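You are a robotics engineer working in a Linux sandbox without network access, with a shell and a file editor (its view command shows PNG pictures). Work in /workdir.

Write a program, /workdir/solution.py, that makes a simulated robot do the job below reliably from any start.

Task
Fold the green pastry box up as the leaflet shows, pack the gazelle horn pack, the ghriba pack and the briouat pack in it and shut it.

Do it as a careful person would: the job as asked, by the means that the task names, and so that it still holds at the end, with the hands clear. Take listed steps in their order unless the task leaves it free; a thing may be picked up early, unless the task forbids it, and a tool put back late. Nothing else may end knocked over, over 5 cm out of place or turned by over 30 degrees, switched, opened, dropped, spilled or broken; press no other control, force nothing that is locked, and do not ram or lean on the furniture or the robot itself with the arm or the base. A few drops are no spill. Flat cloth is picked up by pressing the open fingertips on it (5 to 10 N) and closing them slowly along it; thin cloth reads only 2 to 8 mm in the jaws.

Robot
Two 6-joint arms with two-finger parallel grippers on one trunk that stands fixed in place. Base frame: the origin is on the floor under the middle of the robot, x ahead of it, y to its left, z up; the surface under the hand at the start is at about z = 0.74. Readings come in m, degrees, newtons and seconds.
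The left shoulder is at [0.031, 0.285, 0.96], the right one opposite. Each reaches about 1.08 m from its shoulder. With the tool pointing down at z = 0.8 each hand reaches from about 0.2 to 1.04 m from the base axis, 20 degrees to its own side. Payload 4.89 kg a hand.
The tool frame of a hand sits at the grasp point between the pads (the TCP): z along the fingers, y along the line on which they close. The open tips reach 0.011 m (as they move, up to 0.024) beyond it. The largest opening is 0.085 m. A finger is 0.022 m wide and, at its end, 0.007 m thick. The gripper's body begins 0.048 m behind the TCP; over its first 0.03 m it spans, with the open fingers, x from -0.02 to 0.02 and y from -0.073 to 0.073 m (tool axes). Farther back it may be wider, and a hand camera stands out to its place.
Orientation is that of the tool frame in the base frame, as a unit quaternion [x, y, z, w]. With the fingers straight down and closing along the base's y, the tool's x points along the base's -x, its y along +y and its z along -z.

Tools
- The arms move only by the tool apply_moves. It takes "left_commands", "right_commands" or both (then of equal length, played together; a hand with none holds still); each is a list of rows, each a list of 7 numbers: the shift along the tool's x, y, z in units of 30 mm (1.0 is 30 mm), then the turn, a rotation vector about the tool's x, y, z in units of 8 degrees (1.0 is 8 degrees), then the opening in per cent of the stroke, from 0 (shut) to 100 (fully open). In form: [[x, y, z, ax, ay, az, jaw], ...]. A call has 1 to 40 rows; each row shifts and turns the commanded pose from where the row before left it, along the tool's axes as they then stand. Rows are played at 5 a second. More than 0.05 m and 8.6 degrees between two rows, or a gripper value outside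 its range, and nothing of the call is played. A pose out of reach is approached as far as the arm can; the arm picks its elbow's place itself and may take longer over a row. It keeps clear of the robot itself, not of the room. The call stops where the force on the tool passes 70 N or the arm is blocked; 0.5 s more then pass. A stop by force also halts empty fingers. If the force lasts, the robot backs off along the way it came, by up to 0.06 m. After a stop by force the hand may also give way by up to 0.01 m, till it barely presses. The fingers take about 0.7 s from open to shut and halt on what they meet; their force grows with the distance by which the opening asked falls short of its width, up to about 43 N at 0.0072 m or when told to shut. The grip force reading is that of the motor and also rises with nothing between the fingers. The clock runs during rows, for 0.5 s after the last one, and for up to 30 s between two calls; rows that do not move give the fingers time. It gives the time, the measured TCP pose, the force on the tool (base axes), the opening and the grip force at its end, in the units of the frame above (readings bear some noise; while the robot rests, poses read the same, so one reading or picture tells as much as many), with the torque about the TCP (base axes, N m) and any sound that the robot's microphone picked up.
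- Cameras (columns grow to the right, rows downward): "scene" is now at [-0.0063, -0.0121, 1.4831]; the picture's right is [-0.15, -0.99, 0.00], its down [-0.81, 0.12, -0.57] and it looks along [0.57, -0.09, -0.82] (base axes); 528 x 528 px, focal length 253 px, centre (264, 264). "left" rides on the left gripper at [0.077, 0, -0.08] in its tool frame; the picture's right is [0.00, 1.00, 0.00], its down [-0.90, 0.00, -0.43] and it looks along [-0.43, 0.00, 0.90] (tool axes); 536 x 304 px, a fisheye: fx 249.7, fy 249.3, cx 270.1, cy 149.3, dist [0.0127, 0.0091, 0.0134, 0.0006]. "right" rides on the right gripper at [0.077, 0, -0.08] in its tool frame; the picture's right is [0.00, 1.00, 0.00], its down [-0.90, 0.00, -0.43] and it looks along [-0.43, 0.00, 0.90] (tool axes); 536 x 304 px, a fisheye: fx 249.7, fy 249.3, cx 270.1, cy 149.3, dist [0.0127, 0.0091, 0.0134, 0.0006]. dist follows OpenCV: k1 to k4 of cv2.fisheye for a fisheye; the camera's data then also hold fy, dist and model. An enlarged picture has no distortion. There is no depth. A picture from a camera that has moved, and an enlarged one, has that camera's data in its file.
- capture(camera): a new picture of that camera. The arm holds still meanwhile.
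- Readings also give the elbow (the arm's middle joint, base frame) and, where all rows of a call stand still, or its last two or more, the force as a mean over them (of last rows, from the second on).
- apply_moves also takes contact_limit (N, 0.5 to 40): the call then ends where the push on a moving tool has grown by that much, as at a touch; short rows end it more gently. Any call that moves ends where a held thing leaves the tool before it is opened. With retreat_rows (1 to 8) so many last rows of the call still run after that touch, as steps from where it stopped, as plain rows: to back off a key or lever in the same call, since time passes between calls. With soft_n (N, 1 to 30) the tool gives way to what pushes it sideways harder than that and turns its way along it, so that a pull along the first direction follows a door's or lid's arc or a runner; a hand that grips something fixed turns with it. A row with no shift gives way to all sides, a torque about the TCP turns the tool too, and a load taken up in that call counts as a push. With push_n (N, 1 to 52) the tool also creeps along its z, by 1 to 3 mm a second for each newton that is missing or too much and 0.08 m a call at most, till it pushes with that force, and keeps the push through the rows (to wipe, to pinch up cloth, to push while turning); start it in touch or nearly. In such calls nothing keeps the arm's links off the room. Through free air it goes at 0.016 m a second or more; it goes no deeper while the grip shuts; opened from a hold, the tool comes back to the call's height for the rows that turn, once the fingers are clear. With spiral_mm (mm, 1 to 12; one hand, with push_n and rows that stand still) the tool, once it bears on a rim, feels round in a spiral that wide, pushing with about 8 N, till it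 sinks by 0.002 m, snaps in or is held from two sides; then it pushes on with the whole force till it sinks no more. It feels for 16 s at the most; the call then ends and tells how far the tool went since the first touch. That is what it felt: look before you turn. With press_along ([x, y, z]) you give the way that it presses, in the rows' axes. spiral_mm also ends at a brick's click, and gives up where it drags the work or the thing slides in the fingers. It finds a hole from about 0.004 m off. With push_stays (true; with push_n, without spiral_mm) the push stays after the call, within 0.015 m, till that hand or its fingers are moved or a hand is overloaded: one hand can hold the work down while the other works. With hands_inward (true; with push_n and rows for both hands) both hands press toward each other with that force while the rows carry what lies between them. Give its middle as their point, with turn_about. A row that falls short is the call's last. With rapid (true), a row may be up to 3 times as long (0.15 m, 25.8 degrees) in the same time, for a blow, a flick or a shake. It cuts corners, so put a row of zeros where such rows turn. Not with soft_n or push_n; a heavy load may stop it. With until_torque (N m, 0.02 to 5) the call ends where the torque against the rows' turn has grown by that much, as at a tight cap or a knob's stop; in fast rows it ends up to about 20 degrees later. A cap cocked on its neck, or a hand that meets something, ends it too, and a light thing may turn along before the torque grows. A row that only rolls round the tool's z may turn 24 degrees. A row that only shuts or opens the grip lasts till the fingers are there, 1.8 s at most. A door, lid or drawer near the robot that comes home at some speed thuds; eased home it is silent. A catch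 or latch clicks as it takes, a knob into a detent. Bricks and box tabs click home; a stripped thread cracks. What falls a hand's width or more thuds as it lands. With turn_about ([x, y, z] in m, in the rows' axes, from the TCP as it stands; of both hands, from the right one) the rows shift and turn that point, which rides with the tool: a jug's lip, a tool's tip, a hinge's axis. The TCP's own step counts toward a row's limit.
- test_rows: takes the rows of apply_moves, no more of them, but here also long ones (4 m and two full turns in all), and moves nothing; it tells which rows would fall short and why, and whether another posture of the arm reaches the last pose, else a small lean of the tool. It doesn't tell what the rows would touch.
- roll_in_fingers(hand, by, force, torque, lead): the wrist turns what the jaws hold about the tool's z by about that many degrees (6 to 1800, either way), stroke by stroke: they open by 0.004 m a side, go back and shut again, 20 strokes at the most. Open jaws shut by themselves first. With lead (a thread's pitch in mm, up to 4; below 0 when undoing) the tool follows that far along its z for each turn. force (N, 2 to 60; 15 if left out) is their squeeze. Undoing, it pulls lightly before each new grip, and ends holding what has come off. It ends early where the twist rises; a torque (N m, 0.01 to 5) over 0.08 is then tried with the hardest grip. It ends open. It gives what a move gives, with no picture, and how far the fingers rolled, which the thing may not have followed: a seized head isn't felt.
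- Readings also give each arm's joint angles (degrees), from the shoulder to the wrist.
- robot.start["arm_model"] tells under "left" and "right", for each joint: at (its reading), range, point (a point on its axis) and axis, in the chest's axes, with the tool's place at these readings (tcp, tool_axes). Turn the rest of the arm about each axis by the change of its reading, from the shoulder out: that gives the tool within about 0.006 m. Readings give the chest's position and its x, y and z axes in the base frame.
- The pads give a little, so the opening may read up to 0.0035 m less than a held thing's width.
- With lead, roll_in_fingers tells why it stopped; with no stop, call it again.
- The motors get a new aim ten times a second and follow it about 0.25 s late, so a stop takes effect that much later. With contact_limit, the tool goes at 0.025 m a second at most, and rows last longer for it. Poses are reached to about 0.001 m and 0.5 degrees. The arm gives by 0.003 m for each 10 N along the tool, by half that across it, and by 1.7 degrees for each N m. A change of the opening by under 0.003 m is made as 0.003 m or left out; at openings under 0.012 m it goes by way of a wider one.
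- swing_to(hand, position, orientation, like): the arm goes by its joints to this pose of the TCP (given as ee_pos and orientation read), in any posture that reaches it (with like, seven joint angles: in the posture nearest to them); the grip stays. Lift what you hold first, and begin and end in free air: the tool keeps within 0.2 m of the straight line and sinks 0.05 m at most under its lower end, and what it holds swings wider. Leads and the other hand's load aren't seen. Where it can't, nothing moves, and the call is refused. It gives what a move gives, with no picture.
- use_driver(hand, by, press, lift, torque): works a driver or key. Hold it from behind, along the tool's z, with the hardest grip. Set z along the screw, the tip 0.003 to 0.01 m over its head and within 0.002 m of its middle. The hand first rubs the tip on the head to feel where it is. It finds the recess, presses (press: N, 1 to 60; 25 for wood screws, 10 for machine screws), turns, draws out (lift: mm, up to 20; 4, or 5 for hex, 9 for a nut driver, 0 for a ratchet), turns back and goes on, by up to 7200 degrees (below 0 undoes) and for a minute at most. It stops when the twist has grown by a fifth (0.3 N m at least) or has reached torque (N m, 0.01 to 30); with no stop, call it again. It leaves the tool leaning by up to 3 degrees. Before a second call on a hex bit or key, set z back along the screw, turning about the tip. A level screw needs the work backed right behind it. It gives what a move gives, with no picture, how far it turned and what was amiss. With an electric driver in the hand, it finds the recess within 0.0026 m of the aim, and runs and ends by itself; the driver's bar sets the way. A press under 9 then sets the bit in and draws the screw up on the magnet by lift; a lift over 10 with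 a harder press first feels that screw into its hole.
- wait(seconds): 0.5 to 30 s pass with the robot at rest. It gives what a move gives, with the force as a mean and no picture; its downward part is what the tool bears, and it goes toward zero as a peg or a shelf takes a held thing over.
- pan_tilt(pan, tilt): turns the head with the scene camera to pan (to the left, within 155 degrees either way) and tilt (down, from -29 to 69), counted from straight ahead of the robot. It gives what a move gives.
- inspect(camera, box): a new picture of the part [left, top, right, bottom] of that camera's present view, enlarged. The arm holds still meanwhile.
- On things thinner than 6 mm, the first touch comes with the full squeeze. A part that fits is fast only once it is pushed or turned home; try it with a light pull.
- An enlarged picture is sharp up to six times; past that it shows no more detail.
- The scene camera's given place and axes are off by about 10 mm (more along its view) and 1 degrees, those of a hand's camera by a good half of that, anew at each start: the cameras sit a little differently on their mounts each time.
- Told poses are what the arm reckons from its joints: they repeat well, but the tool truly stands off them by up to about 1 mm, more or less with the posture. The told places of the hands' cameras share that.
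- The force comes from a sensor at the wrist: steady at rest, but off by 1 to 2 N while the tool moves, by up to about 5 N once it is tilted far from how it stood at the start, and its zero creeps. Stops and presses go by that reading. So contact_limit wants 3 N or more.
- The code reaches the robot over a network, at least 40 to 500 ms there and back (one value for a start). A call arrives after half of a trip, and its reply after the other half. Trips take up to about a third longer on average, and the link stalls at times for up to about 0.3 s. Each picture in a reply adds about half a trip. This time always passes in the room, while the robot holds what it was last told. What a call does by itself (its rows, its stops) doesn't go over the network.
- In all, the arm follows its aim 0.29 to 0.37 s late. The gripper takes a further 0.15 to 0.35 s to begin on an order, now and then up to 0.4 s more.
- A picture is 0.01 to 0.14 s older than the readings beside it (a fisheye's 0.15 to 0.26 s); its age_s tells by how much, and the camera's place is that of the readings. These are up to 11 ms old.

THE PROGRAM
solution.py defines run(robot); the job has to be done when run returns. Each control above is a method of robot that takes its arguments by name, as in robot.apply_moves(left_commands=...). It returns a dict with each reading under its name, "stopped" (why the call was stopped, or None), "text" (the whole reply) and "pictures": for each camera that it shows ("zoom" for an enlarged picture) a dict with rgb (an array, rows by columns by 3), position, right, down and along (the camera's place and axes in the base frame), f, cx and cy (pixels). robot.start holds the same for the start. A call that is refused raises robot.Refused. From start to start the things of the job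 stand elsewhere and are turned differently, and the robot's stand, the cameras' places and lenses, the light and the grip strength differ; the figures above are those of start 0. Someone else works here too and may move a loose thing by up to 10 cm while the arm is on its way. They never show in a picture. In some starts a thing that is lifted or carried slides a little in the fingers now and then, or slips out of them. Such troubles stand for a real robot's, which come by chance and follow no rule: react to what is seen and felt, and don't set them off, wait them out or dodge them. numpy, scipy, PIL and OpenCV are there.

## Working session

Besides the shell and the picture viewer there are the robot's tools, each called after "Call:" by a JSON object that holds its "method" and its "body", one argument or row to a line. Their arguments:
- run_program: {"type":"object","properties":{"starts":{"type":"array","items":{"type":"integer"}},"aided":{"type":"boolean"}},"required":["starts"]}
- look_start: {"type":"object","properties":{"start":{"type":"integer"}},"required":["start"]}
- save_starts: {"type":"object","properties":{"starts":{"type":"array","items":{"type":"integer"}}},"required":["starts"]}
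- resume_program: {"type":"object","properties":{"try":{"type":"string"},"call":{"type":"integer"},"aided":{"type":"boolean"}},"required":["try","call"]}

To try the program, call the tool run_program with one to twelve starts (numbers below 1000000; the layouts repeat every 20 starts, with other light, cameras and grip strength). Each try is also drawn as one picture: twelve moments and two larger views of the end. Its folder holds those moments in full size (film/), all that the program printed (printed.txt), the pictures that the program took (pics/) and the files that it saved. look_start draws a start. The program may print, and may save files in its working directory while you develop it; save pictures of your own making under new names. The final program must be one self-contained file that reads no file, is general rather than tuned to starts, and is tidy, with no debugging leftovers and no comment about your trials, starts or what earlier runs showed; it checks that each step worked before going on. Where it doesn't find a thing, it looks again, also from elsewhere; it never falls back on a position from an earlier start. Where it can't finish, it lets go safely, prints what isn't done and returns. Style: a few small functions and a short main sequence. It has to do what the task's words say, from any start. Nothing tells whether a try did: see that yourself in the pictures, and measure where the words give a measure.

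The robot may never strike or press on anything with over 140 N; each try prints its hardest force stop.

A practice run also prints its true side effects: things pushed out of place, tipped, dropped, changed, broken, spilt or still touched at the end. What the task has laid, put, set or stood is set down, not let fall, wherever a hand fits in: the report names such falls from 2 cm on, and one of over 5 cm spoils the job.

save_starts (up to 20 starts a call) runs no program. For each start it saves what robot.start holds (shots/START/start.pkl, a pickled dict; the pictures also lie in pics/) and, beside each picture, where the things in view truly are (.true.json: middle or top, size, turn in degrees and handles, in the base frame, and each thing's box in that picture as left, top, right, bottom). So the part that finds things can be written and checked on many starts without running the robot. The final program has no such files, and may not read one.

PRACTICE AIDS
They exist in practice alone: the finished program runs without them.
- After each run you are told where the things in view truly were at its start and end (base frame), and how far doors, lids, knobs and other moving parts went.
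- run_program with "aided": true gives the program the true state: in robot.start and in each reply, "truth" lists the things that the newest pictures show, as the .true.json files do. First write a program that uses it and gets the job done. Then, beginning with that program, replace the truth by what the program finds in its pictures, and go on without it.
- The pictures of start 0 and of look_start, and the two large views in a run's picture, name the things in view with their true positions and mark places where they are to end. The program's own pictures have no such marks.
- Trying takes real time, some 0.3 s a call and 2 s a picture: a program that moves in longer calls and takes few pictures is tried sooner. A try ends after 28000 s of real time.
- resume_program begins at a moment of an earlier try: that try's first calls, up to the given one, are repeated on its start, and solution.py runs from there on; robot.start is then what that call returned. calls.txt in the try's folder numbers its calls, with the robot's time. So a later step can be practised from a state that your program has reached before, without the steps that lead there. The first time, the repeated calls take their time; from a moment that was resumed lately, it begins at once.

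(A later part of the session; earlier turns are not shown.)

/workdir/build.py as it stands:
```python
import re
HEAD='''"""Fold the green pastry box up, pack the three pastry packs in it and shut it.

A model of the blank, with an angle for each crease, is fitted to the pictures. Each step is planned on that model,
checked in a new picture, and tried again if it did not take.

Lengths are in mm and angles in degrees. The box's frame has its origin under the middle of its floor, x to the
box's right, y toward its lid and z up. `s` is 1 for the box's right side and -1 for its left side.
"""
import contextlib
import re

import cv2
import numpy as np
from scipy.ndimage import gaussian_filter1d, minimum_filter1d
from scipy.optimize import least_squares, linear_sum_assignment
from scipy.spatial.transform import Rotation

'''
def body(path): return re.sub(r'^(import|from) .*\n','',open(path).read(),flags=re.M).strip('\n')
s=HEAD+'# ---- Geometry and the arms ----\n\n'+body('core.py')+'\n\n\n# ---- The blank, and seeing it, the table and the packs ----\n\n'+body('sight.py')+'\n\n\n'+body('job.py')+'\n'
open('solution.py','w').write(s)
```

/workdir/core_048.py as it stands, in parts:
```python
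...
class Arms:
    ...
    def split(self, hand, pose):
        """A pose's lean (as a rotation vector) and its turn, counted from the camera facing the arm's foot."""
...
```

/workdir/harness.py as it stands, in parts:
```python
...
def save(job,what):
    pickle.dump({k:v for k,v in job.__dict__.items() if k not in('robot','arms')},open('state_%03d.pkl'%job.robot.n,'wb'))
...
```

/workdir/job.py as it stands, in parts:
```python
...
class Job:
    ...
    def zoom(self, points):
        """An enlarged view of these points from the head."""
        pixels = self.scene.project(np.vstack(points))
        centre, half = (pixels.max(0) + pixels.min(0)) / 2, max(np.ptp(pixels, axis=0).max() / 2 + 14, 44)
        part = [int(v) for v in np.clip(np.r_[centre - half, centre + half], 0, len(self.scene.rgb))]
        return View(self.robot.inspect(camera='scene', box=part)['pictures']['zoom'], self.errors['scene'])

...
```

Call:
{"method": "run_program", "body": {
  "starts": [40,41,42,43,44,45,46,47,48,49,50,51]
}}

```text
start 40: the program ran to its end; ended at 1046 s after 420 calls; force stops 0; side effects: none; picture: runs/065_start40/film.png
truly, at the start (base frame, m): green pastry box middle [0.664, -0.108, 0.741], turned -83.0 degrees; gazelle horn pack middle [0.574, -0.417, 0.749], turned -164.0 degrees; green pastry box inside top [0.668, -0.108, 0.743], turned -83.0 degrees; ghriba pack middle [0.631, 0.195, 0.749], turned -62.0 degrees; briouat pack middle [0.847, -0.322, 0.749], turned 37.0 degrees; green pastry box right inner wall middle [0.688, -0.291, 0.741], turned to 0.0 degrees (shut 90.0, open 0.0); green pastry box right front ear middle [0.596, -0.239, 0.741], turned to -0.0 degrees (shut 90.0, open 0.0); green pastry box right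 wall top middle [0.684, -0.262, 0.741], turned to 0.0 degrees (shut 90.0, open 0.0); green pastry box right outer wall middle [0.68, -0.232, 0.741], turned to -0.0 degrees (shut 90.0, open 0.0); green pastry box left inner wall middle [0.64, 0.074, 0.741], turned to 0.0 degrees (shut 90.0, open 0.0); green pastry box left wall top middle [0.644, 0.045, 0.741], turned to 0.0 degrees (shut 90.0, open 0.0); green pastry box left front ear middle [0.565, 0.0, 0.741], turned to -0.0 degrees (shut 90.0, open 0.0); green pastry box right back ear middle [0.763, -0.217, 0.741], turned to 0.0 degrees (shut 90.0, open 0.0); green pastry box left outer wall middle [0.648, 0.016, 0.741], turned to -0.0 degrees (shut 90.0, open 0.0); green pastry box front wall middle [0.58, -0.119, 0.741], turned to 0.0 degrees (shut 90.0, open 0.0); green pastry box left back ear middle [0.732, 0.022, 0.741], turned to 0.0 degrees (shut 90.0, open 0.0)
truly, at the end (base frame, m): green pastry box middle [0.584, -0.003, 0.741], turned -88.0 degrees; ghriba pack middle [0.581, 0.05, 0.752], turned -87.0 degrees; briouat pack middle [0.586, -0.005, 0.752], turned 92.0 degrees
truly, parts that move: green pastry box right inner wall turns from 90 (shut) to 0 (open) degrees: 0 at the start, 0 to 109.4 on the way, 87 at the end; green pastry box right front ear turns from 90 (shut) to 0 (open) degrees: -0 at the start, -27.9 to 145.4 on the way, 89.5 at the end; green pastry box right wall top turns from 90 (shut) to 0 (open) degrees: 0 at the start, -0.5 to 98.5 on the way, 92.2 at the end; green pastry box right outer wall turns from 90 (shut) to 0 (open) degrees: -0 at the start, -0 to 90.5 on the way, 89.5 at the end; green pastry box left inner wall turns from 90 (shut) to 0 (open) degrees: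 0 at the start, 0 to 107.8 on the way, 86.6 at the end; green pastry box left wall top turns from 90 (shut) to 0 (open) degrees: 0 at the start, -0.9 to 99.1 on the way, 92.6 at the end; green pastry box left front ear turns from 90 (shut) to 0 (open) degrees: -0 at the start, -27.9 to 147.5 on the way, 89.5 at the end; green pastry box right back ear turns from 90 (shut) to 0 (open) degrees: 0 at the start, -27.7 to 146.9 on the way, 89.5 at the end
The box is folded, packed and shut.

start 41: the program ran to its end; ended at 1097 s after 439 calls; force stops 0; side effects: none; picture: runs/065_start41/film.png
truly, at the start (base frame, m): green pastry box middle [0.534, 0.151, 0.741], turned -120.0 degrees; gazelle horn pack middle [0.538, -0.117, 0.749], turned 115.0 degrees; green pastry box inside top [0.538, 0.149, 0.743], turned -120.0 degrees; ghriba pack middle [0.449, 0.4, 0.749], turned -121.0 degrees; briouat pack middle [0.491, -0.308, 0.749], turned -1.0 degrees; green pastry box left wall top middle [0.612, 0.285, 0.741], turned to 0.0 degrees (shut 90.0, open 0.0); green pastry box left inner wall middle [0.626, 0.31, 0.741], turned to 0.0 degrees (shut 90.0, open 0.0); green pastry box left outer wall middle [0.597, 0.259, 0.741], turned to -0.0 degrees (shut 90.0, open 0.0); green pastry box left front ear middle [0.522, 0.297, 0.741], turned to -0.0 degrees (shut 90.0, open 0.0); green pastry box left back ear middle [0.668, 0.213, 0.741], turned to 0.0 degrees (shut 90.0, open 0.0); green pastry box right lid wing middle [0.63, -0.027, 0.741], turned to 0.0 degrees (shut 90.0, open 0.0); green pastry box right back ear middle [0.547, 0.004, 0.741], turned to 0.0 degrees (shut 90.0, open 0.0); green pastry box front wall middle [0.46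, 0.193, 0.741], turned to 0.0 degrees (shut 90.0, open 0.0); green pastry box right inner wall middle [0.443, -0.009, 0.741], turned to 0.0 degrees (shut 90.0, open 0.0); green pastry box right wall top middle [0.457, 0.016, 0.741], turned to 0.0 degrees (shut 90.0, open 0.0); green pastry box right outer wall middle [0.472, 0.042, 0.741], turned to -0.0 degrees (shut 90.0, open 0.0)
truly, at the end (base frame, m): green pastry box middle [0.557, 0.0, 0.741], turned -91.0 degrees; ghriba pack middle [0.561, 0.058, 0.752], turned 90.0 degrees
truly, parts that move: green pastry box left wall top turns from 90 (shut) to 0 (open) degrees: 0 at the start, -1.2 to 98.7 on the way, 92.5 at the end; green pastry box left inner wall turns from 90 (shut) to 0 (open) degrees: 0 at the start, 0 to 108.4 on the way, 86.7 at the end; green pastry box left outer wall turns from 90 (shut) to 0 (open) degrees: -0 at the start, -0.1 to 90.4 on the way, 89.5 at the end; green pastry box left front ear turns from 90 (shut) to 0 (open) degrees: -0 at the start, -28.4 to 146.9 on the way, 89.5 at the end; green pastry box left back ear turns from 90 (shut) to 0 (open) degrees: 0 at the start, -27.8 to 149.6 on the way, 89.5 at the end; green pastry box right lid wing turns from 90 (shut) to 0 (open) degrees: 0 at the start, 0 to 153.2 on the way, 91.6 at the end; green pastry box right back ear turns from 90 (shut) to 0 (open) degrees: 0 at the start, -27.8 to 149 on the way, 89.5 at the end; green pastry box front wall turns from 90 (shut) to 0 (open) degrees: 0 at the start, 0 to 146.9 on the way, 89.3 at the end
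The box is folded, packed and shut.

start 42: the program ran to its end; ended at 969 s after 443 calls; force stops 0; side effects: none; picture: runs/065_start42/film.png
truly, at the start (base frame, m): green pastry box middle [0.584, 0.109, 0.741], turned -144.0 degrees; gazelle horn pack middle [0.556, -0.289, 0.749], turned 173.0 degrees; green pastry box inside top [0.587, 0.105, 0.743], turned -144.0 degrees; ghriba pack middle [0.666, 0.361, 0.749], turned 41.0 degrees; briouat pack middle [0.656, -0.248, 0.749], turned -173.0 degrees; green pastry box left front ear middle [0.632, 0.248, 0.741], turned to -0.0 degrees (shut 90.0, open 0.0); green pastry box left outer wall middle [0.685, 0.183, 0.741], turned to -0.0 degrees (shut 90.0, open 0.0); green pastry box left wall top middle [0.709, 0.2, 0.741], turned to 0.0 degrees (shut 90.0, open 0.0); green pastry box front wall middle [0.534, 0.177, 0.741], turned to 0.0 degrees (shut 90.0, open 0.0); green pastry box left inner wall middle [0.733, 0.218, 0.741], turned to 0.0 degrees (shut 90.0, open 0.0); green pastry box tuck flap middle [0.732, -0.093, 0.741], turned to -0.0 degrees (shut 90.0, open 0.0); green pastry box right lid wing middle [0.6, -0.092, 0.741], turned to 0.0 degrees (shut 90.0, open 0.0); green pastry box left back ear middle [0.731, 0.112, 0.741], turned to 0.0 degrees (shut 90.0, open 0.0); green pastry box lid middle [0.684, -0.028, 0.741], turned to -0.0 degrees (shut 90.0, open 0.0); green pastry box back wall middle [0.635, 0.04, 0.741], turned to -0.0 degrees (shut 90.0, open 0.0); green pastry box right front ear middle [0.437, 0.105, 0.741], turned to -0.0 degrees (shut 90.0, open 0.0)
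truly, at the end (base frame, m): green pastry box middle [0.589, 0.0, 0.741], turned -89.0 degrees; ghriba pack middle [0.592, 0.061, 0.752], turned 91.0 degrees
truly, parts that move: green pastry box left front ear turns from 90 (shut) to 0 (open) degrees: -0 at the start, -29.7 to 144.2 on the way, 89.5 at the end; green pastry box left outer wall turns from 90 (shut) to 0 (open) degrees: -0 at the start, -0.1 to 90.2 on the way, 89.5 at the end; green pastry box left wall top turns from 90 (shut) to 0 (open) degrees: 0 at the start, -1.1 to 99.1 on the way, 93.2 at the end; green pastry box front wall turns from 90 (shut) to 0 (open) degrees: 0 at the start, 0 to 147.2 on the way, 89.2 at the end; green pastry box left inner wall turns from 90 (shut) to 0 (open) degrees: 0 at the start, 0 to 108.7 on the way, 86 at the end; green pastry box tuck flap turns from 90 (shut) to 0 (open) degrees: -0 at the start, -0 to 103.5 on the way, 88.5 at the end; green pastry box right lid wing turns from 90 (shut) to 0 (open) degrees: 0 at the start, 0 to 151 on the way, 90.2 at the end; green pastry box left back ear turns from 90 (shut) to 0 (open) degrees: 0 at the start, -27.8 to 149.6 on the way, 89.5 at the end
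The box is folded, packed and shut.

start 43: the program ran to its end; ended at 1024 s after 478 calls; force stops 0; side effects: none; picture: runs/065_start43/film.png
truly, at the start (base frame, m): green pastry box middle [0.627, 0.038, 0.741], turned -21.0 degrees; gazelle horn pack middle [0.595, -0.248, 0.749], turned 15.0 degrees; green pastry box inside top [0.629, 0.042, 0.743], turned -21.0 degrees; ghriba pack middle [0.565, 0.328, 0.749], turned 96.0 degrees; briouat pack middle [0.735, -0.199, 0.749], turned 38.0 degrees; green pastry box front wall middle [0.597, -0.042, 0.741], turned to 0.0 degrees (shut 90.0, open 0.0); green pastry box left lid wing middle [0.589, 0.236, 0.741], turned to 0.0 degrees (shut 90.0, open 0.0); green pastry box left back ear middle [0.544, 0.16, 0.741], turned to 0.0 degrees (shut 90.0, open 0.0); green pastry box left front ear middle [0.484, 0.002, 0.741], turned to -0.0 degrees (shut 90.0, open 0.0); green pastry box right front ear middle [0.71, -0.084, 0.741], turned to -0.0 degrees (shut 90.0, open 0.0); green pastry box lid middle [0.688, 0.196, 0.741], turned to -0.0 degrees (shut 90.0, open 0.0); green pastry box back wall middle [0.658, 0.118, 0.741], turned to -0.0 degrees (shut 90.0, open 0.0); green pastry box left outer wall middle [0.511, 0.082, 0.741], turned to -0.0 degrees (shut 90.0, open 0.0); green pastry box left wall top middle [0.483, 0.093, 0.741], turned to -0.0 degrees (shut 90.0, open 0.0); green pastry box left inner wall middle [0.455, 0.103, 0.741], turned to -0.0 degrees (shut 90.0, open 0.0); green pastry box tuck flap middle [0.716, 0.271, 0.741], turned to -0.0 degrees (shut 90.0, open 0.0)
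truly, at the end (base frame, m): green pastry box middle [0.6, 0.004, 0.741], turned -87.0 degrees; ghriba pack middle [0.597, 0.058, 0.752], turned 93.0 degrees
truly, parts that move: green pastry box front wall turns from 90 (shut) to 0 (open) degrees: 0 at the start, 0 to 145.9 on the way, 89.6 at the end; green pastry box left lid wing turns from 90 (shut) to 0 (open) degrees: 0 at the start, 0 to 154.2 on the way, 92.2 at the end; green pastry box left back ear turns from 90 (shut) to 0 (open) degrees: 0 at the start, -22.9 to 147.3 on the way, 89.5 at the end; green pastry box left front ear turns from 90 (shut) to 0 (open) degrees: -0 at the start, -27.3 to 145.4 on the way, 89.5 at the end; green pastry box right front ear turns from 90 (shut) to 0 (open) degrees: -0 at the start, -27.3 to 144.6 on the way, 89.5 at the end; green pastry box lid turns from 90 (shut) to 0 (open) degrees: -0 at the start, -0.2 to 91.5 on the way, 91.5 at the end; green pastry box back wall turns from 90 (shut) to 0 (open) degrees: -0 at the start, -0 to 145.8 on the way, 90.8 at the end; green pastry box left outer wall turns from 90 (shut) to 0 (open) degrees: -0 at the start, -0.1 to 90.4 on the way, 89.5 at the end
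moving a pack aside: the fingers came down on something
The box is folded, packed and shut.

start 44: the program ran to its end; ended at 992 s after 443 calls; force stops 0; side effects: none; picture: runs/065_start44/film.png
truly, at the start (base frame, m): green pastry box middle [0.68, -0.021, 0.741], turned -165.0 degrees; gazelle horn pack middle [0.601, -0.385, 0.749], turned 71.0 degrees; green pastry box inside top [0.681, -0.025, 0.743], turned -165.0 degrees; ghriba pack middle [0.664, 0.299, 0.749], turned 152.0 degrees; briouat pack middle [0.512, -0.248, 0.749], turned 0.0 degrees; green pastry box right lid wing middle [0.622, -0.214, 0.741], turned to 0.0 degrees (shut 90.0, open 0.0); green pastry box tuck flap middle [0.745, -0.262, 0.741], turned to -0.0 degrees (shut 90.0, open 0.0); green pastry box lid middle [0.724, -0.184, 0.741], turned to -0.0 degrees (shut 90.0, open 0.0); green pastry box front wall middle [0.658, 0.062, 0.741], turned to 0.0 degrees (shut 90.0, open 0.0); green pastry box right back ear middle [0.585, -0.134, 0.741], turned to 0.0 degrees (shut 90.0, open 0.0); green pastry box right front ear middle [0.541, 0.029, 0.741], turned to -0.0 degrees (shut 90.0, open 0.0); green pastry box left front ear middle [0.775, 0.092, 0.741], turned to -0.0 degrees (shut 90.0, open 0.0); green pastry box back wall middle [0.702, -0.103, 0.741], turned to -0.0 degrees (shut 90.0, open 0.0); green pastry box left lid wing middle [0.827, -0.158, 0.741], turned to 0.0 degrees (shut 90.0, open 0.0); green pastry box right outer wall middle [0.559, -0.053, 0.741], turned to -0.0 degrees (shut 90.0, open 0.0); green pastry box left outer wall middle [0.801, 0.012, 0.741], turned to -0.0 degrees (shut 90.0, open 0.0)
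truly, at the end (base frame, m): green pastry box middle [0.589, 0.001, 0.741], turned -93.0 degrees; ghriba pack middle [0.594, 0.059, 0.752], turned 87.0 degrees
truly, parts that move: green pastry box right lid wing turns from 90 (shut) to 0 (open) degrees: 0 at the start, 0 to 148.9 on the way, 88.9 at the end; green pastry box tuck flap turns from 90 (shut) to 0 (open) degrees: -0 at the start, -0.1 to 108 on the way, 88.2 at the end; green pastry box lid turns from 90 (shut) to 0 (open) degrees: -0 at the start, -0.3 to 91.3 on the way, 91.2 at the end; green pastry box front wall turns from 90 (shut) to 0 (open) degrees: 0 at the start, 0 to 146.7 on the way, 89.4 at the end; green pastry box right back ear turns from 90 (shut) to 0 (open) degrees: 0 at the start, -23.7 to 145.8 on the way, 89.5 at the end; green pastry box right front ear turns from 90 (shut) to 0 (open) degrees: -0 at the start, -27.9 to 145.2 on the way, 89.5 at the end; green pastry box left front ear turns from 90 (shut) to 0 (open) degrees: -0 at the start, -27.9 to 145.2 on the way, 89.5 at the end; green pastry box back wall turns from 90 (shut) to 0 (open) degrees: -0 at the start, -0 to 146 on the way, 91.1 at the end
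The box is folded, packed and shut.

start 45: the program ran to its end; ended at 1048 s after 508 calls; force stops 0; side effects: none; picture: runs/065_start45/film.png
truly, at the start (base frame, m): green pastry box middle [0.687, -0.022, 0.741], turned -26.0 degrees; gazelle horn pack middle [0.623, -0.343, 0.749], turned 22.0 degrees; green pastry box inside top [0.689, -0.018, 0.743], turned -26.0 degrees; ghriba pack middle [0.575, 0.259, 0.749], turned 99.0 degrees; briouat pack middle [0.538, -0.236, 0.749], turned 99.0 degrees; green pastry box left back ear middle [0.616, 0.107, 0.741], turned to 0.0 degrees (shut 90.0, open 0.0); green pastry box left inner wall middle [0.522, 0.06, 0.741], turned to 0.0 degrees (shut 90.0, open 0.0); green pastry box left wall top middle [0.548, 0.047, 0.741], turned to 0.0 degrees (shut 90.0, open 0.0); green pastry box left lid wing middle [0.668, 0.179, 0.741], turned to 0.0 degrees (shut 90.0, open 0.0); green pastry box left outer wall middle [0.575, 0.034, 0.741], turned to -0.0 degrees (shut 90.0, open 0.0); green pastry box right front ear middle [0.758, -0.151, 0.741], turned to -0.0 degrees (shut 90.0, open 0.0); green pastry box left front ear middle [0.541, -0.043, 0.741], turned to -0.0 degrees (shut 90.0, open 0.0); green pastry box back wall middle [0.725, 0.055, 0.741], turned to -0.0 degrees (shut 90.0, open 0.0); green pastry box front wall middle [0.649, -0.098, 0.741], turned to 0.0 degrees (shut 90.0, open 0.0); green pastry box lid middle [0.762, 0.13, 0.741], turned to -0.0 degrees (shut 90.0, open 0.0); green pastry box tuck flap middle [0.798, 0.202, 0.741], turned to -0.0 degrees (shut 90.0, open 0.0)
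truly, at the end (base frame, m): green pastry box middle [0.586, 0.0, 0.741], turned -90.0 degrees; ghriba pack middle [0.588, 0.055, 0.752], turned 91.0 degrees
truly, parts that move: green pastry box left back ear turns from 90 (shut) to 0 (open) degrees: 0 at the start, -24.4 to 149.2 on the way, 89.5 at the end; green pastry box left inner wall turns from 90 (shut) to 0 (open) degrees: 0 at the start, 0 to 109 on the way, 86.7 at the end; green pastry box left wall top turns from 90 (shut) to 0 (open) degrees: 0 at the start, -1.2 to 99.1 on the way, 92.5 at the end; green pastry box left lid wing turns from 90 (shut) to 0 (open) degrees: 0 at the start, 0 to 151.5 on the way, 90.5 at the end; green pastry box left outer wall turns from 90 (shut) to 0 (open) degrees: -0 at the start, -0.1 to 90.4 on the way, 89.5 at the end; green pastry box right front ear turns from 90 (shut) to 0 (open) degrees: -0 at the start, -27.9 to 145.4 on the way, 89.5 at the end; green pastry box left front ear turns from 90 (shut) to 0 (open) degrees: -0 at the start, -27.9 to 145.2 on the way, 89.5 at the end; green pastry box back wall turns from 90 (shut) to 0 (open) degrees: -0 at the start, -0 to 146.3 on the way, 91.1 at the end
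moving a pack aside: the fingers came down on something
packing the briouat pack: stopped in row 10 (right hand): the held thing left the tool; the commanded pose is now the measured one
The box is folded, packed and shut.

start 46: the program ran to its end; ended at 1067 s after 459 calls; force stops 0; side effects: none; picture: runs/065_start46/film.png
truly, at the start (base frame, m): green pastry box middle [0.626, 0.1, 0.741], turned -145.0 degrees; gazelle horn pack middle [0.518, -0.272, 0.749], turned -50.0 degrees; green pastry box inside top [0.629, 0.097, 0.743], turned -145.0 degrees; ghriba pack middle [0.647, 0.391, 0.749], turned -100.0 degrees; briouat pack middle [0.632, -0.345, 0.749], turned 177.0 degrees; green pastry box right lid wing middle [0.636, -0.101, 0.741], turned to 0.0 degrees (shut 90.0, open 0.0); green pastry box right back ear middle [0.575, -0.038, 0.741], turned to 0.0 degrees (shut 90.0, open 0.0); green pastry box front wall middle [0.578, 0.171, 0.741], turned to 0.0 degrees (shut 90.0, open 0.0); green pastry box right front ear middle [0.479, 0.101, 0.741], turned to -0.0 degrees (shut 90.0, open 0.0); green pastry box right inner wall middle [0.475, -0.004, 0.741], turned to 0.0 degrees (shut 90.0, open 0.0); green pastry box right wall top middle [0.499, 0.012, 0.741], turned to 0.0 degrees (shut 90.0, open 0.0); green pastry box tuck flap middle [0.768, -0.105, 0.741], turned to -0.0 degrees (shut 90.0, open 0.0); green pastry box lid middle [0.723, -0.039, 0.741], turned to -0.0 degrees (shut 90.0, open 0.0); green pastry box right outer wall middle [0.524, 0.029, 0.741], turned to -0.0 degrees (shut 90.0, open 0.0); green pastry box left front ear middle [0.678, 0.238, 0.741], turned to -0.0 degrees (shut 90.0, open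 0.0); green pastry box back wall middle [0.675, 0.03, 0.741], turned to -0.0 degrees (shut 90.0, open 0.0)
truly, at the end (base frame, m): green pastry box middle [0.583, 0.001, 0.741], turned -88.0 degrees; ghriba pack middle [0.583, 0.055, 0.752], turned -88.0 degrees
truly, parts that move: green pastry box right lid wing turns from 90 (shut) to 0 (open) degrees: 0 at the start, 0 to 147.1 on the way, 88.8 at the end; green pastry box right back ear turns from 90 (shut) to 0 (open) degrees: 0 at the start, -27.7 to 148.2 on the way, 89.5 at the end; green pastry box front wall turns from 90 (shut) to 0 (open) degrees: 0 at the start, 0 to 146.6 on the way, 89.5 at the end; green pastry box right front ear turns from 90 (shut) to 0 (open) degrees: -0 at the start, -27.9 to 145 on the way, 89.5 at the end; green pastry box right inner wall turns from 90 (shut) to 0 (open) degrees: 0 at the start, 0 to 108.4 on the way, 87 at the end; green pastry box right wall top turns from 90 (shut) to 0 (open) degrees: 0 at the start, -0.5 to 98.6 on the way, 92.3 at the end; green pastry box tuck flap turns from 90 (shut) to 0 (open) degrees: -0 at the start, -0 to 105.5 on the way, 88.2 at the end; green pastry box lid turns from 90 (shut) to 0 (open) degrees: -0 at the start, -0.7 to 91.3 on the way, 91.3 at the end
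packing the gazelle horn pack: the pack has moved
The box is folded, packed and shut.

start 47: the program ran to its end; ended at 991 s after 415 calls; force stops 0; side effects: none; picture: runs/065_start47/film.png
truly, at the start (base frame, m): green pastry box middle [0.57, -0.119, 0.741], turned -53.0 degrees; gazelle horn pack middle [0.609, -0.407, 0.749], turned 102.0 degrees; green pastry box inside top [0.573, -0.116, 0.743], turned -53.0 degrees; ghriba pack middle [0.564, 0.251, 0.749], turned 178.0 degrees; briouat pack middle [0.794, -0.334, 0.749], turned 154.0 degrees; green pastry box left back ear middle [0.563, 0.029, 0.741], turned to 0.0 degrees (shut 90.0, open 0.0); green pastry box left lid wing middle [0.641, 0.07, 0.741], turned to 0.0 degrees (shut 90.0, open 0.0); green pastry box left inner wall middle [0.458, 0.028, 0.741], turned to 0.0 degrees (shut 90.0, open 0.0); green pastry box left wall top middle [0.476, 0.004, 0.741], turned to 0.0 degrees (shut 90.0, open 0.0); green pastry box right front ear middle [0.577, -0.266, 0.741], turned to -0.0 degrees (shut 90.0, open 0.0); green pastry box left outer wall middle [0.494, -0.019, 0.741], turned to -0.0 degrees (shut 90.0, open 0.0); green pastry box right inner wall middle [0.682, -0.265, 0.741], turned to 0.0 degrees (shut 90.0, open 0.0); green pastry box right wall top middle [0.664, -0.242, 0.741], turned to 0.0 degrees (shut 90.0, open 0.0); green pastry box right outer wall middle [0.646, -0.218, 0.741], turned to -0.0 degrees (shut 90.0, open 0.0); green pastry box back wall middle [0.638, -0.067, 0.741], turned to -0.0 degrees (shut 90.0, open 0.0); green pastry box lid middle [0.705, -0.016, 0.741], turned to -0.0 degrees (shut 90.0, open 0.0)
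truly, at the end (base frame, m): green pastry box middle [0.579, -0.001, 0.741], turned -87.0 degrees; ghriba pack middle [0.575, 0.055, 0.752], turned -85.0 degrees
truly, parts that move: green pastry box left back ear turns from 90 (shut) to 0 (open) degrees: 0 at the start, -24.4 to 145.6 on the way, 89.5 at the end; green pastry box left lid wing turns from 90 (shut) to 0 (open) degrees: 0 at the start, 0 to 149.7 on the way, 89.4 at the end; green pastry box left inner wall turns from 90 (shut) to 0 (open) degrees: 0 at the start, 0 to 108.6 on the way, 86.6 at the end; green pastry box left wall top turns from 90 (shut) to 0 (open) degrees: 0 at the start, -0.9 to 99.1 on the way, 92.6 at the end; green pastry box right front ear turns from 90 (shut) to 0 (open) degrees: -0 at the start, -27.9 to 143.5 on the way, 89.5 at the end; green pastry box left outer wall turns from 90 (shut) to 0 (open) degrees: -0 at the start, -0 to 90.5 on the way, 89.5 at the end; green pastry box right inner wall turns from 90 (shut) to 0 (open) degrees: 0 at the start, 0 to 109 on the way, 86.6 at the end; green pastry box right wall top turns from 90 (shut) to 0 (open) degrees: 0 at the start, -0.5 to 98.4 on the way, 92.6 at the end
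The box is folded, packed and shut.

start 48: the program ran to its end; ended at 1154 s after 465 calls; force stops 1, the hardest at 70 N; side effects: none; picture: runs/065_start48/film.png
truly, at the start (base frame, m): green pastry box middle [0.633, -0.065, 0.741], turned 4.0 degrees; gazelle horn pack middle [0.583, -0.269, 0.749], turned 110.0 degrees; green pastry box inside top [0.633, -0.061, 0.743], turned 4.0 degrees; ghriba pack middle [0.459, 0.311, 0.749], turned 177.0 degrees; briouat pack middle [0.775, -0.252, 0.749], turned -153.0 degrees; green pastry box left lid wing middle [0.516, 0.099, 0.741], turned to 0.0 degrees (shut 90.0, open 0.0); green pastry box lid middle [0.622, 0.104, 0.741], turned to -0.0 degrees (shut 90.0, open 0.0); green pastry box tuck flap middle [0.617, 0.184, 0.741], turned to -0.0 degrees (shut 90.0, open 0.0); green pastry box left back ear middle [0.507, 0.011, 0.741], turned to 0.0 degrees (shut 90.0, open 0.0); green pastry box back wall middle [0.628, 0.02, 0.741], turned to -0.0 degrees (shut 90.0, open 0.0); green pastry box right lid wing middle [0.728, 0.112, 0.741], turned to 0.0 degrees (shut 90.0, open 0.0); green pastry box left outer wall middle [0.508, -0.073, 0.741], turned to -0.0 degrees (shut 90.0, open 0.0); green pastry box left wall top middle [0.479, -0.075, 0.741], turned to 0.0 degrees (shut 90.0, open 0.0); green pastry box left inner wall middle [0.449, -0.077, 0.741], turned to 0.0 degrees (shut 90.0, open 0.0); green pastry box right back ear middle [0.748, 0.026, 0.741], turned to 0.0 degrees (shut 90.0, open 0.0); green pastry box left front ear middle [0.518, -0.157, 0.741], turned to -0.0 degrees (shut 90.0, open 0.0)
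truly, at the end (base frame, m): green pastry box middle [0.587, 0.0, 0.741], turned -90.0 degrees; ghriba pack middle [0.589, 0.058, 0.752], turned -89.0 degrees
truly, parts that move: green pastry box left lid wing turns from 90 (shut) to 0 (open) degrees: 0 at the start, 0 to 149.8 on the way, 89.5 at the end; green pastry box lid turns from 90 (shut) to 0 (open) degrees: -0 at the start, -0.3 to 91.1 on the way, 91.1 at the end; green pastry box tuck flap turns from 90 (shut) to 0 (open) degrees: -0 at the start, -0 to 106 on the way, 88.5 at the end; green pastry box left back ear turns from 90 (shut) to 0 (open) degrees: 0 at the start, -26.3 to 147.9 on the way, 89.5 at the end; green pastry box back wall turns from 90 (shut) to 0 (open) degrees: -0 at the start, -0 to 146.9 on the way, 91.2 at the end; green pastry box right lid wing turns from 90 (shut) to 0 (open) degrees: 0 at the start, 0 to 150.4 on the way, 89.8 at the end; green pastry box left outer wall turns from 90 (shut) to 0 (open) degrees: -0 at the start, -0.1 to 90.5 on the way, 89.5 at the end; green pastry box left wall top turns from 90 (shut) to 0 (open) degrees: 0 at the start, -1.3 to 99.2 on the way, 92.4 at the end
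The box is folded, packed and shut.

start 49: the program ran to its end; ended at 1130 s after 505 calls; force stops 0; side effects: none; picture: runs/065_start49/film.png
truly, at the start (base frame, m): green pastry box middle [0.458, 0.016, 0.741], turned -60.0 degrees; gazelle horn pack middle [0.669, -0.186, 0.749], turned -135.0 degrees; green pastry box inside top [0.461, 0.018, 0.743], turned -60.0 degrees; ghriba pack middle [0.635, 0.306, 0.749], turned 140.0 degrees; briouat pack middle [0.678, -0.364, 0.749], turned 3.0 degrees; green pastry box left lid wing middle [0.552, 0.194, 0.741], turned to 0.0 degrees (shut 90.0, open 0.0); green pastry box tuck flap middle [0.673, 0.142, 0.741], turned to -0.0 degrees (shut 90.0, open 0.0); green pastry box lid middle [0.604, 0.101, 0.741], turned to -0.0 degrees (shut 90.0, open 0.0); green pastry box left back ear middle [0.469, 0.163, 0.741], turned to 0.0 degrees (shut 90.0, open 0.0); green pastry box back wall middle [0.532, 0.059, 0.741], turned to -0.0 degrees (shut 90.0, open 0.0); green pastry box right lid wing middle [0.659, 0.011, 0.741], turned to 0.0 degrees (shut 90.0, open 0.0); green pastry box left outer wall middle [0.395, 0.124, 0.741], turned to -0.0 degrees (shut 90.0, open 0.0); green pastry box left wall top middle [0.38, 0.149, 0.741], turned to 0.0 degrees (shut 90.0, open 0.0); green pastry box left inner wall middle [0.365, 0.175, 0.741], turned to 0.0 degrees (shut 90.0, open 0.0); green pastry box right back ear middle [0.592, -0.046, 0.741], turned to 0.0 degrees (shut 90.0, open 0.0); green pastry box right inner wall middle [0.551, -0.143, 0.741], turned to 0.0 degrees (shut 90.0, open 0.0)
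truly, at the end (base frame, m): green pastry box middle [0.537, -0.001, 0.741], turned -91.0 degrees; ghriba pack middle [0.54, 0.056, 0.752], turned 88.0 degrees; green pastry box right wall top middle [0.534, -0.096, 0.794], turned to 92.3 degrees (shut 90.0, open 0.0); green pastry box left wall top middle [0.539, 0.094, 0.794], turned to 92.7 degrees (shut 90.0, open 0.0)
truly, parts that move: green pastry box left lid wing turns from 90 (shut) to 0 (open) degrees: 0 at the start, 0 to 151.8 on the way, 90.7 at the end; green pastry box tuck flap turns from 90 (shut) to 0 (open) degrees: -0 at the start, -0 to 102.5 on the way, 88.3 at the end; green pastry box lid turns from 90 (shut) to 0 (open) degrees: -0 at the start, -0 to 91.2 on the way, 91.2 at the end; green pastry box left back ear turns from 90 (shut) to 0 (open) degrees: 0 at the start, -27.8 to 148.4 on the way, 89.5 at the end; green pastry box back wall turns from 90 (shut) to 0 (open) degrees: -0 at the start, -0 to 147.7 on the way, 91.1 at the end; green pastry box right lid wing turns from 90 (shut) to 0 (open) degrees: 0 at the start, 0 to 150.1 on the way, 89.6 at the end; green pastry box left outer wall turns from 90 (shut) to 0 (open) degrees: -0 at the start, -0.1 to 90.4 on the way, 89.5 at the end; green pastry box left wall top turns from 90 (shut) to 0 (open) degrees: 0 at the start, -1.2 to 98.6 on the way, 92.7 at the end
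moving a pack aside: stopped in row 4 (left hand): the held thing left the tool; the commanded pose is now the measured one
folding in the right ears: the box has moved
packing the gazelle horn pack: stopped in row 10 (right hand): the held thing left the tool; the commanded pose is now the measured one
The box is folded, packed and shut.

start 50: the program ran to its end; ended at 1082 s after 480 calls; force stops 2, the hardest at 70 N; side effects: none; picture: runs/065_start50/film.png
truly, at the start (base frame, m): green pastry box middle [0.641, 0.066, 0.741], turned 144.0 degrees; gazelle horn pack middle [0.628, -0.284, 0.749], turned -138.0 degrees; green pastry box inside top [0.639, 0.063, 0.743], turned 144.0 degrees; ghriba pack middle [0.556, 0.335, 0.749], turned -158.0 degrees; briouat pack middle [0.716, -0.154, 0.749], turned -96.0 degrees; green pastry box left lid wing middle [0.627, -0.135, 0.741], turned to 0.0 degrees (shut 90.0, open 0.0); green pastry box tuck flap middle [0.494, -0.136, 0.741], turned to -0.0 degrees (shut 90.0, open 0.0); green pastry box lid middle [0.542, -0.071, 0.741], turned to -0.0 degrees (shut 90.0, open 0.0); green pastry box left back ear middle [0.689, -0.073, 0.741], turned to 0.0 degrees (shut 90.0, open 0.0); green pastry box right front ear middle [0.593, 0.205, 0.741], turned to -0.0 degrees (shut 90.0, open 0.0); green pastry box right inner wall middle [0.492, 0.174, 0.741], turned to 0.0 degrees (shut 90.0, open 0.0); green pastry box right wall top middle [0.516, 0.157, 0.741], turned to 0.0 degrees (shut 90.0, open 0.0); green pastry box right outer wall middle [0.54, 0.14, 0.741], turned to -0.0 degrees (shut 90.0, open 0.0); green pastry box back wall middle [0.591, -0.003, 0.741], turned to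 -0.0 degrees (shut 90.0, open 0.0); green pastry box left outer wall middle [0.742, -0.007, 0.741], turned to -0.0 degrees (shut 90.0, open 0.0); green pastry box left wall top middle [0.766, -0.025, 0.741], turned to 0.0 degrees (shut 90.0, open 0.0)
truly, at the end (base frame, m): green pastry box middle [0.574, 0.001, 0.741], turned -89.0 degrees; ghriba pack middle [0.573, 0.06, 0.752], turned -89.0 degrees
truly, parts that move: green pastry box left lid wing turns from 90 (shut) to 0 (open) degrees: 0 at the start, 0 to 151.9 on the way, 90.8 at the end; green pastry box tuck flap turns from 90 (shut) to 0 (open) degrees: -0 at the start, -0 to 103.1 on the way, 88.2 at the end; green pastry box lid turns from 90 (shut) to 0 (open) degrees: -0 at the start, -0.2 to 91.3 on the way, 91.3 at the end; green pastry box left back ear turns from 90 (shut) to 0 (open) degrees: 0 at the start, -24.3 to 146 on the way, 89.5 at the end; green pastry box right front ear turns from 90 (shut) to 0 (open) degrees: -0 at the start, -41 to 146.6 on the way, 89.5 at the end; green pastry box right inner wall turns from 90 (shut) to 0 (open) degrees: 0 at the start, -0.1 to 106.4 on the way, 86.9 at the end; green pastry box right wall top turns from 90 (shut) to 0 (open) degrees: 0 at the start, -0.5 to 98.6 on the way, 92.3 at the end; green pastry box right outer wall turns from 90 (shut) to 0 (open) degrees: -0 at the start, -0 to 90.5 on the way, 89.5 at the end
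raising the front wall: stopped in row 6 (right hand): the force on the tool passed its limit at 70 N (the readings are from after the stop); the commanded pose is now the measured one
raising the front wall: stopped in row 6 (right hand): the force on the tool passed its limit at 70 N (the readings are from after the stop); the commanded pose is now the measured one
The box is folded, packed and shut.

start 51: the program ran to its end; ended at 1041 s after 457 calls; force stops 0; side effects: none; picture: runs/065_start51/film.png
truly, at the start (base frame, m): green pastry box middle [0.641, -0.132, 0.741], turned 1.0 degrees; gazelle horn pack middle [0.745, -0.351, 0.749], turned 60.0 degrees; green pastry box inside top [0.641, -0.128, 0.743], turned 1.0 degrees; ghriba pack middle [0.478, 0.183, 0.749], turned -21.0 degrees; briouat pack middle [0.628, -0.412, 0.749], turned -22.0 degrees; green pastry box tuck flap middle [0.638, 0.118, 0.741], turned to -0.0 degrees (shut 90.0, open 0.0); green pastry box lid middle [0.639, 0.037, 0.741], turned to -0.0 degrees (shut 90.0, open 0.0); green pastry box left lid wing middle [0.533, 0.038, 0.741], turned to 0.0 degrees (shut 90.0, open 0.0); green pastry box left front ear middle [0.521, -0.217, 0.741], turned to -0.0 degrees (shut 90.0, open 0.0); green pastry box right lid wing middle [0.745, 0.04, 0.741], turned to 0.0 degrees (shut 90.0, open 0.0); green pastry box back wall middle [0.64, -0.046, 0.741], turned to -0.0 degrees (shut 90.0, open 0.0); green pastry box front wall middle [0.642, -0.217, 0.741], turned to 0.0 degrees (shut 90.0, open 0.0); green pastry box left back ear middle [0.519, -0.049, 0.741], turned to 0.0 degrees (shut 90.0, open 0.0); green pastry box right back ear middle [0.761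, -0.047, 0.741], turned to 0.0 degrees (shut 90.0, open 0.0); green pastry box left outer wall middle [0.516, -0.133, 0.741], turned to -0.0 degrees (shut 90.0, open 0.0); green pastry box left wall top middle [0.486, -0.134, 0.741], turned to 0.0 degrees (shut 90.0, open 0.0)
truly, at the end (base frame, m): green pastry box middle [0.577, 0.001, 0.741], turned -86.0 degrees; gazelle horn pack middle [0.584, -0.06, 0.752], turned 94.0 degrees; ghriba pack middle [0.571, 0.056, 0.752], turned -85.0 degrees; briouat pack middle [0.58, -0.002, 0.752], turned 96.0 degrees
truly, parts that move: green pastry box tuck flap turns from 90 (shut) to 0 (open) degrees: -0 at the start, -0 to 102.3 on the way, 88.3 at the end; green pastry box lid turns from 90 (shut) to 0 (open) degrees: -0 at the start, -0.2 to 91.2 on the way, 91.2 at the end; green pastry box left lid wing turns from 90 (shut) to 0 (open) degrees: 0 at the start, 0 to 151.5 on the way, 90.5 at the end; green pastry box left front ear turns from 90 (shut) to 0 (open) degrees: -0 at the start, -28 to 151.7 on the way, 89.5 at the end; green pastry box right lid wing turns from 90 (shut) to 0 (open) degrees: 0 at the start, 0 to 150.9 on the way, 90.1 at the end; green pastry box back wall turns from 90 (shut) to 0 (open) degrees: -0 at the start, -0 to 147.6 on the way, 91.1 at the end; green pastry box front wall turns from 90 (shut) to 0 (open) degrees: 0 at the start, 0 to 146.8 on the way, 89.3 at the end; green pastry box left back ear turns from 90 (shut) to 0 (open) degrees: 0 at the start, -27.8 to 145.4 on the way, 89.5 at the end
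packing the ghriba pack: stopped in row 10 (left hand): the held thing left the tool; the commanded pose is now the measured one
The box is folded, packed and shut.
```

```bash
cd /workdir && cp solution.py sol_065.py; ls runs/065_start45 runs/065_start45/film; ls runs/065_start45/pics | wc -l; head -5 runs/065_start45/calls.txt | cut -c1-300; for s in 45 48 49 50 51; do echo == $s; grep -n "left the tool\|limit at" runs/065_start$s/calls.txt | cut -c1-260; done
```

```text
runs/065_start45:
calls.txt
film
film.png
pics
printed.txt
solution.py

runs/065_start45/film:
00_0s.png
01_41s.png
02_71s.png
03_109s.png
04_166s.png
05_246s.png
06_405s.png
07_536s.png
08_672s.png
09_829s.png
10_914s.png
11_1048s.png
224
1 2.7 s apply_moves
2 3.8 s pan_tilt
3 5.4 s wait
4 5.5 s capture
5 6.1 s inspect
== 45
== 48
== 49
== 50
== 51
```

View /workdir/runs/065_start45/film.png

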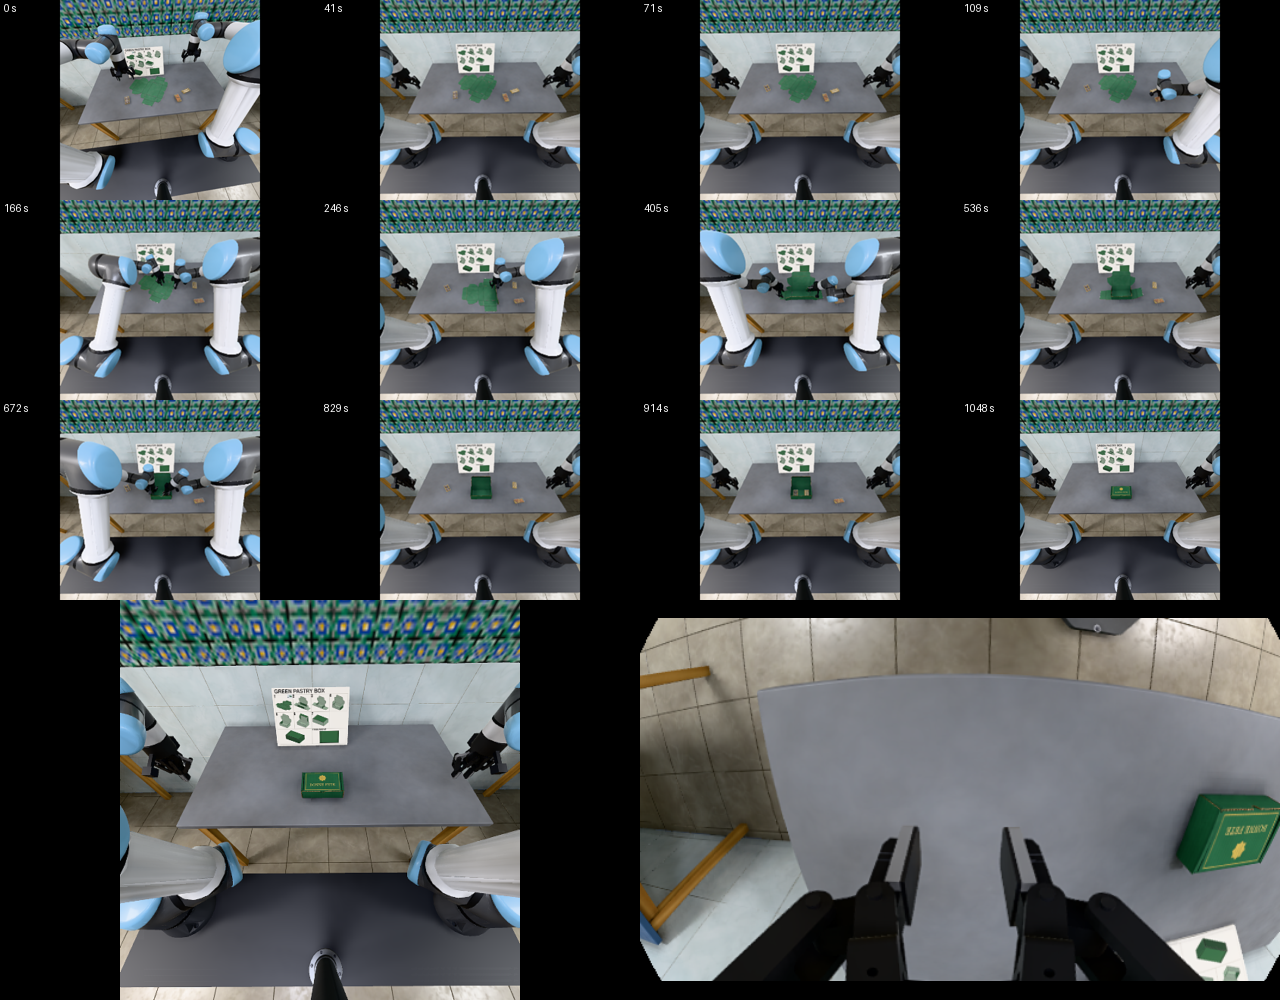

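```bash
cd /workdir && ls runs/065_start45/pics | tail -24 | tr '\n' ' '; cat > ends.py <<'E'
import sys,glob,re
from PIL import Image,ImageDraw
run=sys.argv[1]; dirs=sorted(glob.glob('runs/%s_start*'%run),key=lambda d:int(d.split('start')[1]))
S=210; im=Image.new('RGB',(6*S,((len(dirs)+2)//3)*S))
for i,d in enumerate(dirs):
    z=sorted(glob.glob(d+'/pics/*zoom.png'))
    for k,f in enumerate((z[-3],z[-1])):
        p=Image.open(f).convert('RGB'); p=p.resize((S,S),Image.LANCZOS); ImageDraw.Draw(p).text((3,3),d.split('start')[1],fill=(255,255,0)); im.paste(p,((i%3*2+k)*S,i//3*S))
im.save('pics/ends.png')
E
python3 ends.py 065
```

```text
505_zoom.json 505_zoom.png 508_zoom.json 508_zoom.png 518_scene.json 518_scene.png 519_zoom.json 519_zoom.png 520_zoom.json 520_zoom.png 521_zoom.json 521_zoom.png 525_right.json 525_right.png 531_zoom.json 531_zoom.png 539_zoom.json 539_zoom.png 540_zoom.json 540_zoom.png 543_zoom.json 543_zoom.png 558_zoom.json 558_zoom.png 
```

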